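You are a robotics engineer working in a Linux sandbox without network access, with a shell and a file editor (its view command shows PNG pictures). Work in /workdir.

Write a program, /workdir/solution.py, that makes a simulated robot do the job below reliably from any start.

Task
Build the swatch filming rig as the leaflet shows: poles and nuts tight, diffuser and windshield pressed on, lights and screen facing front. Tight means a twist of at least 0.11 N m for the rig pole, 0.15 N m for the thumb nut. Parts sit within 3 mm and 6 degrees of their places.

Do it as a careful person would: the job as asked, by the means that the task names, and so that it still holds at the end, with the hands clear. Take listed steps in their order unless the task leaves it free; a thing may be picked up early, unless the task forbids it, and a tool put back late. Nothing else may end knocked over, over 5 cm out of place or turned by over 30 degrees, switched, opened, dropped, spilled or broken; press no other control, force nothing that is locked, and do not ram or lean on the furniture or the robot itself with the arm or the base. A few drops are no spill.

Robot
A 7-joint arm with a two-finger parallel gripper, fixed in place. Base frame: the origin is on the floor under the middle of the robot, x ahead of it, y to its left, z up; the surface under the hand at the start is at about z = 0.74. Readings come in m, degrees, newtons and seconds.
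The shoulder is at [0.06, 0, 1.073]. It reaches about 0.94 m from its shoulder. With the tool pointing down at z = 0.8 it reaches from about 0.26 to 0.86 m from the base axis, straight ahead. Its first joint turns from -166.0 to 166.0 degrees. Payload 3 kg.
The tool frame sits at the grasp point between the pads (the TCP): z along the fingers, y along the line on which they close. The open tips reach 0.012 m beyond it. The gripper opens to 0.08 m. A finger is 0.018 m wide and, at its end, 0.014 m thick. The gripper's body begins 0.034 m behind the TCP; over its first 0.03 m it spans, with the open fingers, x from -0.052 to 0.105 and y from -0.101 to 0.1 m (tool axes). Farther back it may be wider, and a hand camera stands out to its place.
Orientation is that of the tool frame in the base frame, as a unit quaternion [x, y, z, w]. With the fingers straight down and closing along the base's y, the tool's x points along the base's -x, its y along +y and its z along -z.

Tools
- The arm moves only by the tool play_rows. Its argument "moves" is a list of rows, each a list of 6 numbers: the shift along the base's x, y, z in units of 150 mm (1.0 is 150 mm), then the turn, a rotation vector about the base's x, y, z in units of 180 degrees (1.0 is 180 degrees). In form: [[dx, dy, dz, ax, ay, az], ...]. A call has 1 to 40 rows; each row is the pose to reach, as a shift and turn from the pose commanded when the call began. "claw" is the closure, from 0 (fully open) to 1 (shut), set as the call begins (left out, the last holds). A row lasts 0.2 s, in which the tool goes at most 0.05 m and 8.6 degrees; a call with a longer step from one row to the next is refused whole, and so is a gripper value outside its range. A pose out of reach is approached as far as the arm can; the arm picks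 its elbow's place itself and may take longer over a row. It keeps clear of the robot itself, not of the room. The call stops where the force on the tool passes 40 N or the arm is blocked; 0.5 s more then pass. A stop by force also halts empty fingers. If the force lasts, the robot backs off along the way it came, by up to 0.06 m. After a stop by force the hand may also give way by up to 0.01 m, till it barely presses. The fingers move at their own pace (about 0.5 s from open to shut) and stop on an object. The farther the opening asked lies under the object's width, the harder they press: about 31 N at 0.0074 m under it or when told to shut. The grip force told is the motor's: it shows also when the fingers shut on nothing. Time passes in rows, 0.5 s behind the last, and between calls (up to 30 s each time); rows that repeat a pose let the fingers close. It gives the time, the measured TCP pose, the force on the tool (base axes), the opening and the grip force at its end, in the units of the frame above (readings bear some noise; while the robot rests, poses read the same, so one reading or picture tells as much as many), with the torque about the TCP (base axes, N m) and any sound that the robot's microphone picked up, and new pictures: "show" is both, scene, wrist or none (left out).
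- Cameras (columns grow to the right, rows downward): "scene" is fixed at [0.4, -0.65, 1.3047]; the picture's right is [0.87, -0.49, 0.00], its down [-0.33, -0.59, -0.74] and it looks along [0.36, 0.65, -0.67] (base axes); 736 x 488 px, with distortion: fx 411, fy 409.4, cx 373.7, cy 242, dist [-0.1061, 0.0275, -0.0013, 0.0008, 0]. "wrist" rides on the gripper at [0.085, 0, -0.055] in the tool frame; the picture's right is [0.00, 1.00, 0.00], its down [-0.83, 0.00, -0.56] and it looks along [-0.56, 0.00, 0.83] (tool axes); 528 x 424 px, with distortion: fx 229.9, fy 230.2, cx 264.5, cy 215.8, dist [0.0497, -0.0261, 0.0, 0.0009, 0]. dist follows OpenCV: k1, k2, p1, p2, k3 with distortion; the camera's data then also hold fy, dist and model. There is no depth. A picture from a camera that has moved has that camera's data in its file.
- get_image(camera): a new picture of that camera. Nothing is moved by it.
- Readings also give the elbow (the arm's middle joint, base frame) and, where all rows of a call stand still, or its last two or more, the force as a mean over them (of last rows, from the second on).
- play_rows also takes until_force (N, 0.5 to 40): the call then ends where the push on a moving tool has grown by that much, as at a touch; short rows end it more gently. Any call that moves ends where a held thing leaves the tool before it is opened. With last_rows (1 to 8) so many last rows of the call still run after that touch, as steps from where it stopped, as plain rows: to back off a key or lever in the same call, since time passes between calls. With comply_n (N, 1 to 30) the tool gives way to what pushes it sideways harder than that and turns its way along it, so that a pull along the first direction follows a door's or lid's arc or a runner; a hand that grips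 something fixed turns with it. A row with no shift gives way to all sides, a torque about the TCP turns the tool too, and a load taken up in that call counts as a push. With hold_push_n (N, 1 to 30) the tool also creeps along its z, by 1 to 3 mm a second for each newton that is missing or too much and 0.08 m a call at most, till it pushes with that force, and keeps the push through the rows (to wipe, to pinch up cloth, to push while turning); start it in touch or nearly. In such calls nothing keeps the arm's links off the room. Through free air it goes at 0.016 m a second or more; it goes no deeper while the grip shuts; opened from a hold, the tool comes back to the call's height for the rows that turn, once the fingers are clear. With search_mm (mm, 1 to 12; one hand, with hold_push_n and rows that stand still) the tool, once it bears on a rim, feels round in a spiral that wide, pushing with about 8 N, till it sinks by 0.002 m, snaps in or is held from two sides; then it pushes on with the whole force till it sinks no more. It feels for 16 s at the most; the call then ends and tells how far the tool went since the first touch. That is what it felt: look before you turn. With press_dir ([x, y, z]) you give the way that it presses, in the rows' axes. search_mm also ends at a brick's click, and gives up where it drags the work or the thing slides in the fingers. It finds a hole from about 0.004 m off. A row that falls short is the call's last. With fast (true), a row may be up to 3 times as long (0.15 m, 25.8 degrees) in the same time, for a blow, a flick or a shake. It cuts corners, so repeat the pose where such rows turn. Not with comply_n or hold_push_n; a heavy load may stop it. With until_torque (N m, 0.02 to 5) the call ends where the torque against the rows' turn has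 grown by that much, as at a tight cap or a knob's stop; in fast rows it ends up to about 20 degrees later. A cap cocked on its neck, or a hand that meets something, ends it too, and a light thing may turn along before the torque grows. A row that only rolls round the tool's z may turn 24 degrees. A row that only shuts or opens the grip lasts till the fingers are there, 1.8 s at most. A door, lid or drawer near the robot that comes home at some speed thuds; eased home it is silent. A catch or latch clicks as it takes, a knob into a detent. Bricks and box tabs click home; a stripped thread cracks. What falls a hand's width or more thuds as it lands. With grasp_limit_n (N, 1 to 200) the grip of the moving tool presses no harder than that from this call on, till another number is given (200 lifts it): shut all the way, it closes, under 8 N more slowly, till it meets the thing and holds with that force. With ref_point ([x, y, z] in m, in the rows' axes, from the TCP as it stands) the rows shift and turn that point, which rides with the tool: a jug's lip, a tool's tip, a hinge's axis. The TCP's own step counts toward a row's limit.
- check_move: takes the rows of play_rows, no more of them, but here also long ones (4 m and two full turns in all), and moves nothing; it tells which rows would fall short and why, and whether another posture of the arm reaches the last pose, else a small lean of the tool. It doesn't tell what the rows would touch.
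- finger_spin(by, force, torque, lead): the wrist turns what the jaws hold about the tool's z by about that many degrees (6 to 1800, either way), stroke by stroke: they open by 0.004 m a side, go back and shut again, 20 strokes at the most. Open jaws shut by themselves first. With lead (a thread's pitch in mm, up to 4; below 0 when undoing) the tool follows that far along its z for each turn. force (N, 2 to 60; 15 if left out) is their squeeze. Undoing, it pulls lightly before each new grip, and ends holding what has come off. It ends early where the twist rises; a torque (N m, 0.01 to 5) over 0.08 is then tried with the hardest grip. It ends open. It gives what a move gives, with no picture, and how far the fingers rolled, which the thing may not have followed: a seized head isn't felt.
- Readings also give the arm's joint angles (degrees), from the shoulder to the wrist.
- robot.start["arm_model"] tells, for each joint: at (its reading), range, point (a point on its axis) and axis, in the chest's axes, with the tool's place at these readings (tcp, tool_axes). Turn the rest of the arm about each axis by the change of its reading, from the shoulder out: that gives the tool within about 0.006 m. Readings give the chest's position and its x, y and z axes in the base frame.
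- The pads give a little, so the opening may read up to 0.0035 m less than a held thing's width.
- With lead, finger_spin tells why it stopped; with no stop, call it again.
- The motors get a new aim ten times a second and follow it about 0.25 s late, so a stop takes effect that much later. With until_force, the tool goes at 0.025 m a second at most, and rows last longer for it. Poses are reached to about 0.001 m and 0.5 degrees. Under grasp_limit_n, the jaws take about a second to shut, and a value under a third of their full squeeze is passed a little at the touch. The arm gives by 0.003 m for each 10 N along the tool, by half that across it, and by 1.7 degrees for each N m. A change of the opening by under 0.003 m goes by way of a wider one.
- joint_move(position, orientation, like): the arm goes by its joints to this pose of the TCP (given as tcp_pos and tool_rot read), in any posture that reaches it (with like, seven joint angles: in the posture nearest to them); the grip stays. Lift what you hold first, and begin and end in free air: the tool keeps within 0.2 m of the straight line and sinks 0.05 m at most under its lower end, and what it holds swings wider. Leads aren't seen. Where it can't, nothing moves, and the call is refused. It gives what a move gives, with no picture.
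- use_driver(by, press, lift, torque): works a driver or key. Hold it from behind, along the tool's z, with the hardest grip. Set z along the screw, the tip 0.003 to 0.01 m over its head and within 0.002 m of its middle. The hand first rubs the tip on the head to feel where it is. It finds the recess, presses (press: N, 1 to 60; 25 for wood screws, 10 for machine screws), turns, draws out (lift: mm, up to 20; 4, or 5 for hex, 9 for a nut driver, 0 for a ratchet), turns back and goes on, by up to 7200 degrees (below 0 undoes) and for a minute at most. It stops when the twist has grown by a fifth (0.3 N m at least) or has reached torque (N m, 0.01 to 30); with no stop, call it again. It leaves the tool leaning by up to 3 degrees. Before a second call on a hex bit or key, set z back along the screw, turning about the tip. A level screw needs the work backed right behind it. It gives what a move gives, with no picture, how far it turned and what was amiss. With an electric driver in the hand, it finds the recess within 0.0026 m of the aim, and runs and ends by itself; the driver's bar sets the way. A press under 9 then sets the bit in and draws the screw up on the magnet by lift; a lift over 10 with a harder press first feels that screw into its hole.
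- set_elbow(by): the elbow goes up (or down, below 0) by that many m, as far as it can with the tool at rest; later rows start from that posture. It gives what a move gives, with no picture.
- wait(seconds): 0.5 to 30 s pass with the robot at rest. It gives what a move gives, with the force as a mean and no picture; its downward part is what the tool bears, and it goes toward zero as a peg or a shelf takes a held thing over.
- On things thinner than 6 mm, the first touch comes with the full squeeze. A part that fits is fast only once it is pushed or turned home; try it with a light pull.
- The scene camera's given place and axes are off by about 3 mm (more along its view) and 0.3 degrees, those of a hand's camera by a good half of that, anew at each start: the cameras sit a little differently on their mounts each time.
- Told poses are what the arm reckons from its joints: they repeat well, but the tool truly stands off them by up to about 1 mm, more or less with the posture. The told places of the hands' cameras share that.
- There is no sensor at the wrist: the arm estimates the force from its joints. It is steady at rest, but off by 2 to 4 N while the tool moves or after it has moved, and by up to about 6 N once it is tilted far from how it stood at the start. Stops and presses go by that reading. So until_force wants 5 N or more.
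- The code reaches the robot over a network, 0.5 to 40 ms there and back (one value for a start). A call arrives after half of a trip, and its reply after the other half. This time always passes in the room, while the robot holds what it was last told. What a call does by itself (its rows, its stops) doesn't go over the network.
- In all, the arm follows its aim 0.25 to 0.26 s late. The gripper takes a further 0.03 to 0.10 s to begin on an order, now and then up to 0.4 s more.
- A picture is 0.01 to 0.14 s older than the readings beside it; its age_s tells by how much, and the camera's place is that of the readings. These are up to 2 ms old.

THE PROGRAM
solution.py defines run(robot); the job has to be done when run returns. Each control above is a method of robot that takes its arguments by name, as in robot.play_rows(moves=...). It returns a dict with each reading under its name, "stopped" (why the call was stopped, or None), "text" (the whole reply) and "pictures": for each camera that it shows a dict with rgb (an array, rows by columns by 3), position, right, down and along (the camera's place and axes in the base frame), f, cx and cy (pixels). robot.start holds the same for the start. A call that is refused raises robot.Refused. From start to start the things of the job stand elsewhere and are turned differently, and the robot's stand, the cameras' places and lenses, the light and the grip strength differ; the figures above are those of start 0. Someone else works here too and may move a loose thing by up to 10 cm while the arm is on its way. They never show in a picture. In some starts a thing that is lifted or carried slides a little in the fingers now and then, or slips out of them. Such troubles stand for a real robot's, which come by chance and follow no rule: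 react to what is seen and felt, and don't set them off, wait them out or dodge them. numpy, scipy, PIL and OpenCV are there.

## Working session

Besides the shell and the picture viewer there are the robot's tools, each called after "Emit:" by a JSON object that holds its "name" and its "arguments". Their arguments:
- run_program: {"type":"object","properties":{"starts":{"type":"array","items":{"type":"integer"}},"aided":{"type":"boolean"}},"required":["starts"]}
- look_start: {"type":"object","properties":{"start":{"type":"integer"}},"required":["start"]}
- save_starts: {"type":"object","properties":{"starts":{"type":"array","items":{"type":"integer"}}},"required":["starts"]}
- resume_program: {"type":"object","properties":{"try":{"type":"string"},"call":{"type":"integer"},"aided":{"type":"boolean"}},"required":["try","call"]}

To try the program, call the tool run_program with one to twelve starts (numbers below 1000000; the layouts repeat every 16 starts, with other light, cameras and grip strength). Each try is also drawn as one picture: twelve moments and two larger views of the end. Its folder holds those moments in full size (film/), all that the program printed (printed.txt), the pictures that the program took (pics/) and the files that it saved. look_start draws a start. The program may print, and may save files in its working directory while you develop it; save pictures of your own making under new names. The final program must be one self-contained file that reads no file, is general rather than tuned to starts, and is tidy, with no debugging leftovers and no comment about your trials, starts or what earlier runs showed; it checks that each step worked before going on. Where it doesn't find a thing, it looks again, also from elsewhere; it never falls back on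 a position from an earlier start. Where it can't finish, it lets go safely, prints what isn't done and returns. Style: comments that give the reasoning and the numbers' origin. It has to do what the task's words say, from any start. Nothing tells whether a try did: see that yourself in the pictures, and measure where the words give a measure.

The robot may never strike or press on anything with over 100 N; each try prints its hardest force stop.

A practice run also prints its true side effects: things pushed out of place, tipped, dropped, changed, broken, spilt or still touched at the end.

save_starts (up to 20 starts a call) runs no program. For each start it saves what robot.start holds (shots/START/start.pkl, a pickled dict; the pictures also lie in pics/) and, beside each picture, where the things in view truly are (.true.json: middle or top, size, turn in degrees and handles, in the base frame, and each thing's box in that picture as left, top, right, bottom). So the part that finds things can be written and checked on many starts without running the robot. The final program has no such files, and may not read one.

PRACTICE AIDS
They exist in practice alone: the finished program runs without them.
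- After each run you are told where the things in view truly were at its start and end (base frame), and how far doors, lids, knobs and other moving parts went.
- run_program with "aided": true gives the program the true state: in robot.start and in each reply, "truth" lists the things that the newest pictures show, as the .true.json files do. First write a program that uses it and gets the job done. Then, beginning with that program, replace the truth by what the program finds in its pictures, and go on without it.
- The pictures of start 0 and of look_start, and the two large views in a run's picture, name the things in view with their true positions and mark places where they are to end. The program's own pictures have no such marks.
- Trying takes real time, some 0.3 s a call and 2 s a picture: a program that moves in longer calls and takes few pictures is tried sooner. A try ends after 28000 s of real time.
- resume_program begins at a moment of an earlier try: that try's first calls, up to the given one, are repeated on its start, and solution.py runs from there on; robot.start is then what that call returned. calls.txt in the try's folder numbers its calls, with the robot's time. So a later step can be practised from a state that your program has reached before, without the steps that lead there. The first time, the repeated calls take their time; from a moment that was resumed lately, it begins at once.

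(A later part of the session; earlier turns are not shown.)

Emit:
{"name": "run_program", "arguments": {"starts": [182], "aided": true}}

```text
start 182: the program ran to its end; ended at 1253 s after 473 calls; force stops 0; side effects: none; picture: runs/052_start182/film.png
truly, at the start (base frame, m): rig foot middle [0.627, -0.055, 0.756], turned -93.0 degrees; cross bar middle [0.739, -0.068, 0.748], turned -96.0 degrees; ring light middle [0.685, 0.181, 0.749], turned -94.0 degrees; microphone middle [0.503, -0.278, 0.774], turned -3.0 degrees; fill light middle [0.618, -0.303, 0.781], turned -120.0 degrees; colour filter middle [0.722, -0.243, 0.769], turned -97.0 degrees; shutter remote middle [0.448, -0.035, 0.765], turned -118.0 degrees; battery pack middle [0.452, -0.343, 0.757], turned 21.0 degrees; phone middle [0.766, -0.35, 0.819], turned -71.0 degrees; rig pole middle [0.487, 0.164, 0.789], turned -77.0 degrees; rig pole middle [0.52, 0.281, 0.789], turned -111.0 degrees; thumb nut middle [0.474, -0.213, 0.747], turned -83.0 degrees; thumb nut middle [0.55, -0.321, 0.747], turned -67.0 degrees; diffuser ring middle [0.696, 0.379, 0.745], turned -42.0 degrees; foam windshield middle [0.584, -0.369, 0.757], turned -1.0 degrees
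truly, at the end (base frame, m): rig foot middle [0.627, -0.055, 0.756], turned -93.0 degrees; cross bar middle [0.749, -0.045, 0.753], turned -95.0 degrees; ring light middle [0.685, 0.181, 0.749], turned -94.0 degrees; microphone middle [0.503, -0.278, 0.774], turned -3.0 degrees; fill light middle [0.618, -0.303, 0.781], turned -120.0 degrees; colour filter middle [0.722, -0.243, 0.769], turned -97.0 degrees; shutter remote middle [0.448, -0.035, 0.765], turned -118.0 degrees; battery pack middle [0.647, -0.056, 0.769], turned -93.0 degrees; phone middle [0.766, -0.35, 0.819], turned -71.0 degrees; rig pole middle [0.652, -0.152, 0.814], turned 43.0 degrees; rig pole middle [0.663, 0.038, 0.814], turned -111.0 degrees; thumb nut middle [0.474, -0.213, 0.747], turned -83.0 degrees; thumb nut middle [0.55, -0.321, 0.747], turned -67.0 degrees; diffuser ring middle [0.696, 0.379, 0.745], turned -42.0 degrees; foam windshield middle [0.584, -0.369, 0.757], turned -1.0 degrees; leaflet middle [0.91, -0.057, 0.873], turned -91.0 degrees
```

```bash
cd /workdir; sh mkf.sh | head -3; cp solution.py final_053.py; sh lg.sh 052_182 "pick cross" ZZZ "pick|Trying|FIND|TRUE|STEP|Error|Interr" 170 | head -50; sed -n 76,83p src/b_parts.py
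```

```text
2451 lines; long: []
once: []
unused flanks {'eye'}
 pick cross bar 157 cost 8.9 tilt 0 gap 80 [ 0. -27. 19.] [-6. 53. 0. 84. 0. 42. -0.] [-14.93 1.48 0. ] False
 TRUE MOVE 174 cross bar [739. -68. 748.] [729. -67. 748.] 0 tcp [756. -70. 784.]
STEP cross bar 184 480.9 12:14:09
 pick cross bar 194 cost 6.2 tilt 0 gap 38 [-0. -0. 22.] [-6. 47. 0. 96. -0. 37. 90.] None False
Trying again: the cross bar slipped out of the grip.
 TRUE MOVE 217 cross bar [729. -67. 748.] [760. -70. 753.] 90 tcp [ 729. -68. 1060.]
 FIND cross bar 4 0.52 (([ 757., -102., 753.]), 85, array([-0., 1., 0.]), 1)
 FIND cross bar 6 0.55 (([ 757., -110., 753.]), 85, array([-0., 1., 0.]), 1)
STEP cross bar 240 600.8 12:15:37
 pick cross bar 240 cost 46.1 tilt 0 gap 49 [-0. 29. 8.] [-9. 50. 0. 87. 0. 43. -4.] [-13.53 29. 0. ] False
 TRUE MOVE 258 cross bar [760. -70. 753.] [749. -45. 753.] 90 tcp [749. -46. 800.]
STEP cross bar 269 649.4 12:16:14
 FIND cross bar 4 0.74 (([749., -45., 753.]), -95, array([-0., 1., 0.]), 1)
 FIND cross bar 6 0.54 (([747., -79., 753.]), 85, array([0., 1., 0.]), 1)
 FIND cross bar 8 0.50 (([754., 7., 753.]), 85, array([0., 1., 0.]), 1)
 FIND cross bar 12 0.48 (([749., -59., 753.]), 85, array([-0., 1., 0.]), 1)
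Trying again: the hand can't get at the cross bar or its place.
STEP cross bar 319 779.3 12:18:36
 FIND cross bar 4 0.76 (([749., -45., 753.]), -95, array([-0., 1., -0.]), 1)
 FIND cross bar 6 0.74 (([750., -45., 753.]), 85, array([0., 1., 0.]), 1)
Trying again: the hand can't get at the cross bar or its place.
STEP cross bar 350 872.8 12:20:36
 FIND cross bar 4 0.76 (([750., -45., 753.]), -95, array([0., 1., 0.]), 1)
 FIND cross bar 6 0.76 (([750., -45., 753.]), 85, array([0., 1., 0.]), 1)
Trying again: the hand can't get at the cross bar or its place.
STEP cross bar 375 958.1 12:22:31
 FIND cross bar 4 0.74 (([749., -45., 753.]), 85, array([-0., 1., 0.]), 1)
 FIND cross bar 6 0.46 (([747., -77., 753.]), -95, array([0., 1., 0.]), 1)
 FIND cross bar 10 0.44 (([753., -3., 753.]), -95, array([0., 1., 0.]), 1)
 FIND cross bar 14 0.45 (([747., -68., 753.]), -95, array([ 0., 1., -0.]), 1)
Trying again: the hand can't get at the cross bar or its place.
STEP cross bar 424 1089.4 12:24:55
 FIND cross bar 4 0.76 (([749., -45., 753.]), -95, array([-0., 1., 0.]), 1)
 FIND cross bar 6 0.73 (([750., -45., 753.]), 85, array([0., 1., 0.]), 1)
Trying again: the hand can't get at the cross bar or its place.
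 FIND colour filter 4 0.51 (([ 722., -244., 769.]), 83, array([0., 0., 1.]), 2)
 FIND colour filter 6 0.59 (([ 722., -243., 769.]), 83, array([0., 0., 1.]), 2)
STEP cross bar 455 1191.3 12:27:24
 FIND cross bar 4 0.76 (([749., -45., 753.]), -95, array([0., 1., 0.]), 1)
 FIND cross bar 6 0.54 (([747., -77., 753.]), 85, array([0., 1., 0.]), 1)
 FIND cross bar 8 0.54 (([747., -77., 753.]), 85, array([-0., 1., 0.]), 1)
BAR = Kind(
    "cross bar", Box(220, 26, (0, BAR_TOP), "dark", 1.0),
    marks=[rim(size, size, (x, 0, BAR_TOP - 0.5))
           for size, places in ((12.5, (-SOCKET_X, 0, SOCKET_X)), (7, (-STUD_X, STUD_X))) for x in places],
    rough=[(nudged(np.eye(4), 0, by * X, -13 * np.sign(by) * Y), 26) for by in (-10, -5, 5, 10)],
    rests=rests(Z, Y), steady=[Z], turns=2,
    grips=[Grip(Y, 26, [8 * Z]),
           *[Grip(Y, 26, [(-x, 0, 8), (x, 0, 8)], cost) for x, cost in ((30, 1), (60, 5), (95, 14))]])
```

```bash
cd /workdir && cmp solution.py final_053.py && wc -l solution.py && python3 -c "import ast;ast.parse(open('solution.py').read())" && grep -n -i "STOP\b\|open(\|pickle\|truth" solution.py | head -20
```

```text
2451 solution.py
1732:        for stop in stops:
1733:            self.swing(*stop)
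1743:        stop = self.room().viewpoint(target, views, self.bodies(body))
1744:        if stop:
1745:            self.travel(*stop)
2024:            # A stop by force halts the fingers too.
```

Emit:
{"name": "run_program", "arguments": {"starts": [183,184]}}

```text
start 183: the program ran to its end; ended at 1631 s after 684 calls; force stops 0; side effects: none; picture: runs/053_start183/film.png
truly, at the start (base frame, m): rig foot middle [0.445, 0.379, 0.756], turned 82.0 degrees; cross bar middle [0.617, 0.5, 0.748], turned -59.0 degrees; ring light middle [0.416, 0.643, 0.749], turned -45.0 degrees; microphone middle [0.607, 0.293, 0.75], turned -46.0 degrees; fill light middle [0.693, 0.303, 0.781], turned -40.0 degrees; colour filter middle [0.721, 0.379, 0.769], turned -52.0 degrees; shutter remote middle [0.894, 0.23, 0.765], turned 178.0 degrees; battery pack middle [0.555, 0.177, 0.757], turned -55.0 degrees; phone middle [0.826, 0.331, 0.819], turned -49.0 degrees; rig pole middle [0.178, 0.498, 0.789], turned -11.0 degrees; rig pole middle [0.292, 0.524, 0.789], turned -22.0 degrees; thumb nut middle [0.61, 0.263, 0.747], turned -34.0 degrees; thumb nut middle [0.664, 0.226, 0.747], turned -74.0 degrees; diffuser ring middle [0.328, 0.787, 0.745], turned -7.0 degrees; foam windshield middle [0.722, 0.196, 0.757], turned -46.0 degrees
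truly, at the end (base frame, m): rig foot middle [0.444, 0.379, 0.756], turned 82.0 degrees; cross bar middle [0.415, 0.382, 0.847], turned 81.0 degrees; ring light middle [0.416, 0.382, 0.948], turned 81.0 degrees; microphone middle [0.405, 0.323, 0.877], turned -11.0 degrees; fill light middle [0.425, 0.442, 0.878], turned 81.0 degrees; colour filter middle [0.434, 0.441, 0.901], turned -99.0 degrees; shutter remote middle [0.486, 0.453, 0.773], turned 81.0 degrees; battery pack middle [0.425, 0.381, 0.769], turned 82.0 degrees; phone middle [0.484, 0.372, 0.819], turned 82.0 degrees; rig pole middle [0.401, 0.289, 0.814], turned 176.0 degrees; rig pole middle [0.428, 0.477, 0.814], turned 89.0 degrees; thumb nut middle [0.428, 0.477, 0.863], turned 139.0 degrees; thumb nut middle [0.401, 0.289, 0.863], turned 38.0 degrees; diffuser ring middle [0.428, 0.38, 0.99], turned -99.0 degrees; foam windshield middle [0.405, 0.323, 0.905], turned 80.0 degrees
Trying again: the microphone can't be placed as it is held.
All parts are on the rig.

start 184: the program ran to its end; ended at 1494 s after 597 calls; force stops 0; side effects: none; picture: runs/053_start184/film.png
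truly, at the start (base frame, m): rig foot middle [0.612, -0.039, 0.756], turned -84.0 degrees; cross bar middle [0.727, -0.042, 0.748], turned 94.0 degrees; ring light middle [0.665, 0.165, 0.749], turned -90.0 degrees; microphone middle [0.49, -0.088, 0.774], turned -40.0 degrees; fill light middle [0.626, -0.277, 0.781], turned -92.0 degrees; colour filter middle [0.722, -0.23, 0.769], turned -84.0 degrees; shutter remote middle [0.832, -0.357, 0.765], turned 111.0 degrees; battery pack middle [0.518, -0.446, 0.757], turned 157.0 degrees; phone middle [0.725, -0.38, 0.819], turned -79.0 degrees; rig pole middle [0.532, 0.187, 0.789], turned -99.0 degrees; rig pole middle [0.463, 0.225, 0.789], turned -59.0 degrees; thumb nut middle [0.456, -0.157, 0.747], turned 119.0 degrees; thumb nut middle [0.551, -0.228, 0.747], turned -116.0 degrees; diffuser ring middle [0.651, 0.325, 0.745], turned -87.0 degrees; foam windshield middle [0.506, -0.336, 0.757], turned 69.0 degrees; parts block middle [0.628, -0.249, 0.749], turned -92.0 degrees
truly, at the end (base frame, m): rig foot middle [0.612, -0.039, 0.756], turned -84.0 degrees; cross bar middle [0.642, -0.035, 0.847], turned 97.0 degrees; ring light middle [0.64, -0.035, 0.948], turned -83.0 degrees; microphone middle [0.635, 0.025, 0.877], turned 92.0 degrees; fill light middle [0.648, -0.095, 0.878], turned -84.0 degrees; colour filter middle [0.639, -0.096, 0.901], turned 97.0 degrees; shutter remote middle [0.591, -0.122, 0.773], turned -83.0 degrees; battery pack middle [0.632, -0.037, 0.769], turned -84.0 degrees; phone middle [0.572, -0.043, 0.819], turned -83.0 degrees; rig pole middle [0.631, 0.058, 0.814], turned 165.0 degrees; rig pole middle [0.652, -0.13, 0.814], turned 175.0 degrees; thumb nut middle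 [0.631, 0.058, 0.863], turned 6.0 degrees; thumb nut middle [0.652, -0.13, 0.863], turned 97.0 degrees; diffuser ring middle [0.628, -0.036, 0.99], turned -83.0 degrees; foam windshield middle [0.635, 0.025, 0.905], turned 136.0 degrees
All parts are on the rig.
```

```bash
cd /workdir && uptime && ps aux --sort=-%cpu | head -6 && ls -la --time-style=full-iso runs/053_start183/printed.txt runs/053_start184/printed.txt runs/053_start183/film.png runs/053_start184/film.png
```

```text
 13:02:48 up 22:59,  0 users,  load average: 0.21, 0.37, 0.50
USER       PID %CPU %MEM    VSZ   RSS TTY      STAT START   TIME COMMAND
root     32140  0.6  0.0      0     0 ?        I    02:27   4:04 [kdamond.0]
root         1  0.6  0.3  69028 16240 ?        S<Ll Dec23   8:33 /process_api --firecracker-init --addr 0.0.0.0:2024 --max-ws-buffer-size 32768 --block-local-connections --log-vsock-port 5002 --control-vsock-port 5001 --listen-vsock-port 2024 --tcp-readiness-only --auth-required
root        51  0.0  0.0      0     0 ?        S    Dec23   1:08 [kswapd0]
root        43  0.0  0.0      0     0 ?        SN   Dec23   0:31 [khugepaged]
-rw-r--r-- 1 agent agent 1421570 1970-01-01 00:00:00.000000000 +0000 runs/053_start183/film.png
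-rw-r--r-- 1 agent agent      86 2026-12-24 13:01:49.315507035 +0000 runs/053_start183/printed.txt
-rw-r--r-- 1 agent agent 1287566 1970-01-01 00:00:00.000000000 +0000 runs/053_start184/film.png
-rw-r--r-- 1 agent agent      26 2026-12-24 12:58:45.475515291 +0000 runs/053_start184/printed.txt
```

View /workdir/runs/053_start183/film.png

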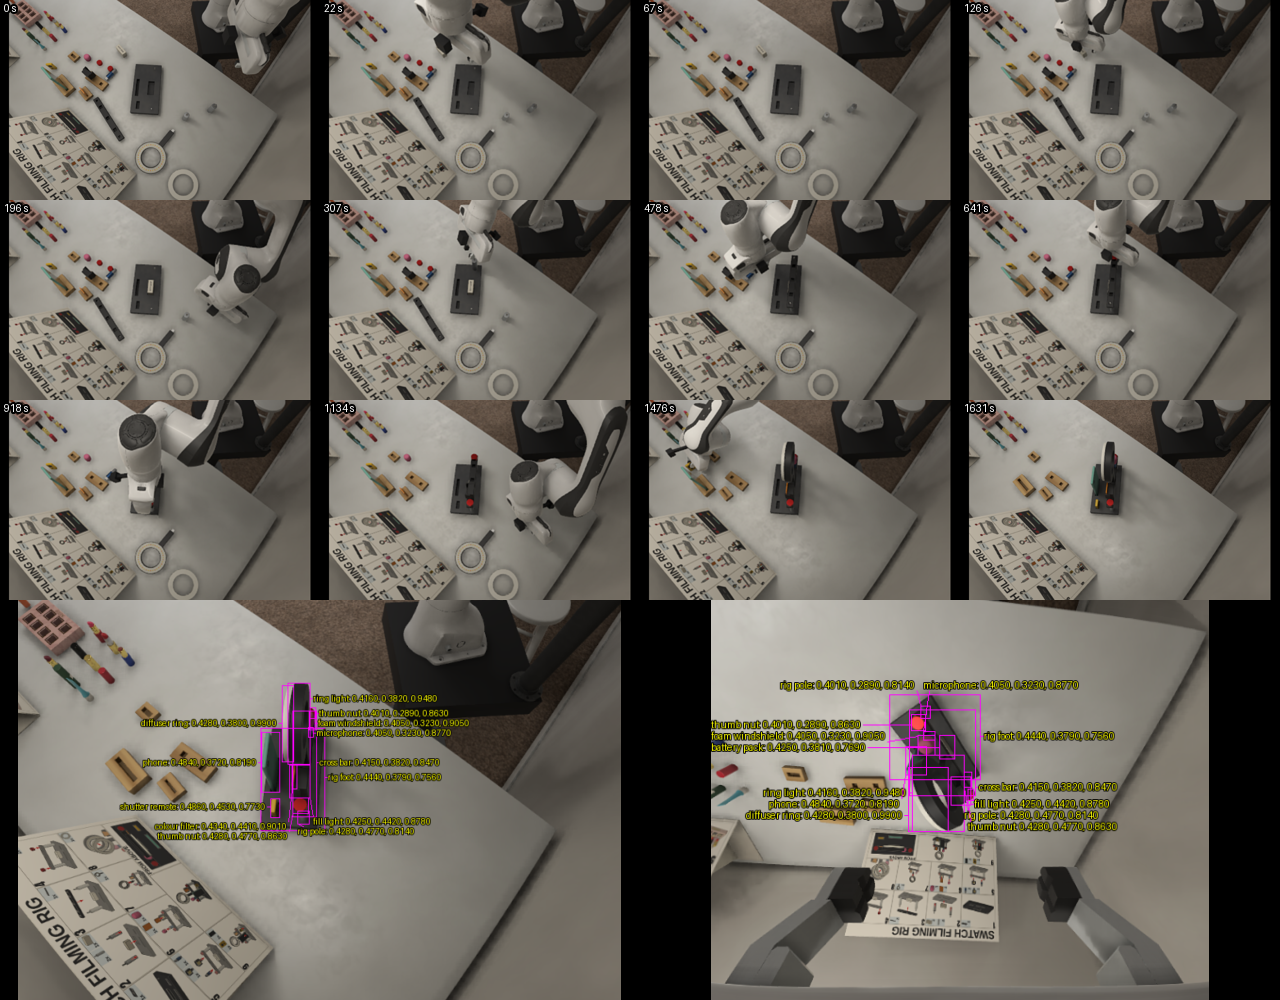

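View /workdir/runs/053_start184/film.png

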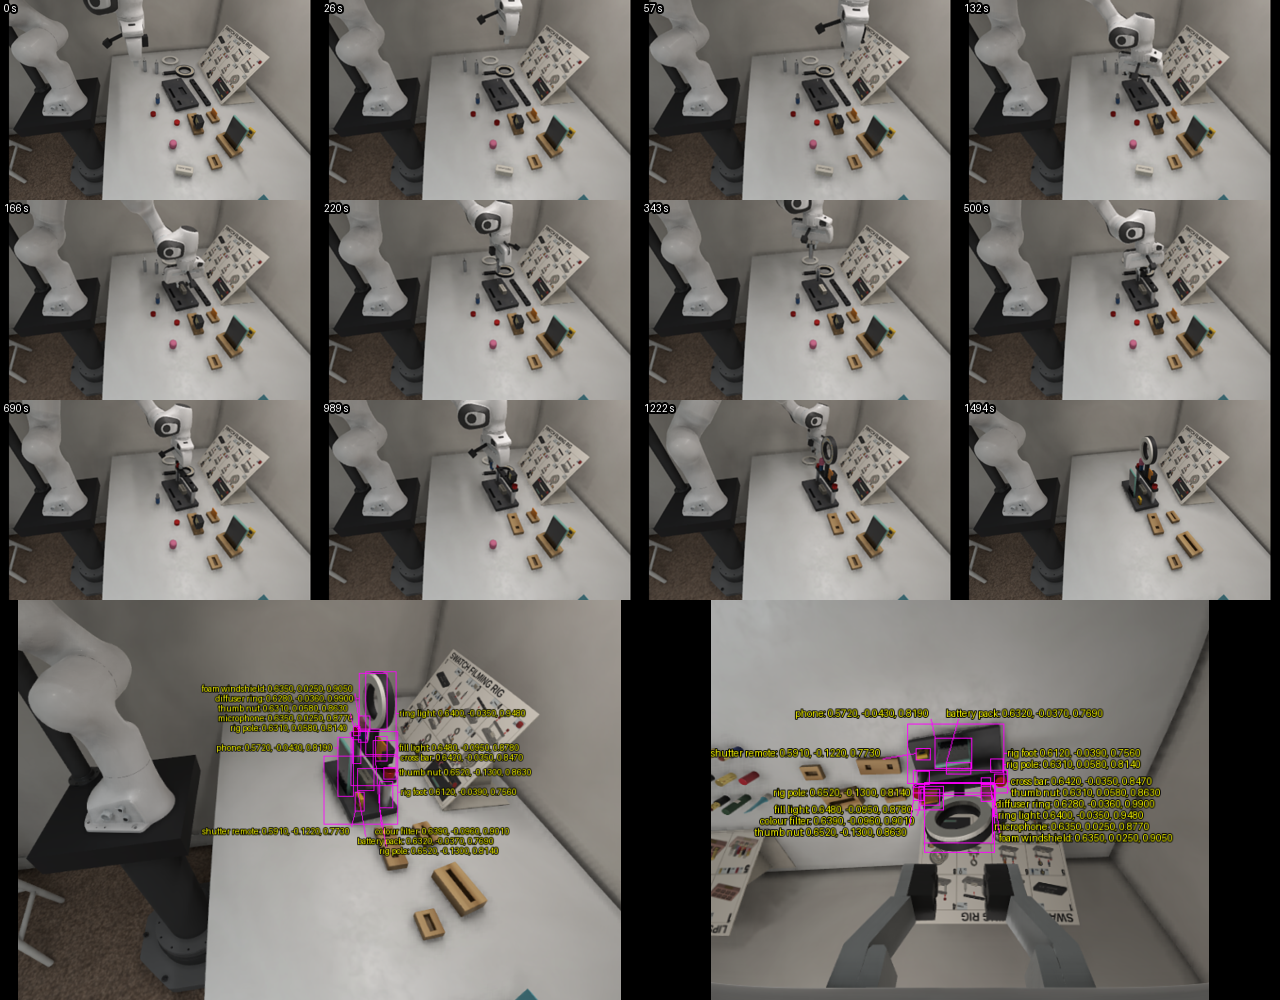

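```bash
cd /workdir && cmp solution.py final_053.py && echo same; for d in runs/051_start* runs/053_start*; do echo "== $d"; cut -c1-170 $d/printed.txt | head -14; done; grep -n -i -E "start [0-9]|trial|earlier run|debug" solution.py | head
```

```text
same
== runs/051_start175
All parts are on the rig.
== runs/051_start176
All parts are on the rig.
== runs/051_start178
Trying again: the rig pole doesn't show as it was thought to stand.
Trying again: the phone didn't go in.
All parts are on the rig.
== runs/051_start179
All parts are on the rig.
== runs/051_start180
All parts are on the rig.
== runs/051_start181
All parts are on the rig.
== runs/051_start182
Trying again: the cross bar slipped out of the grip.
Trying again: the ring light slipped out of the grip.
Trying again: the diffuser didn't catch in the groove.
Trying again: the ring light was leaning.
Trying again: the diffuser didn't catch in the groove.
Trying again: the ring light was leaning.
Trying again: the diffuser didn't catch in the groove.
Trying again: the ring light was leaning.
Stopping, as the diffuser has fallen off the ring light. Not done: diffuser, shutter remote, phone.
== runs/051_start193
Trying again: the microphone slipped out of the grip.
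Trying again: the colour filter doesn't show as it was thought to stand.
Trying again: the phone didn't go in.
All parts are on the rig.
== runs/053_start183
Trying again: the microphone can't be placed as it is held.
All parts are on the rig.
== runs/053_start184
All parts are on the rig.
```

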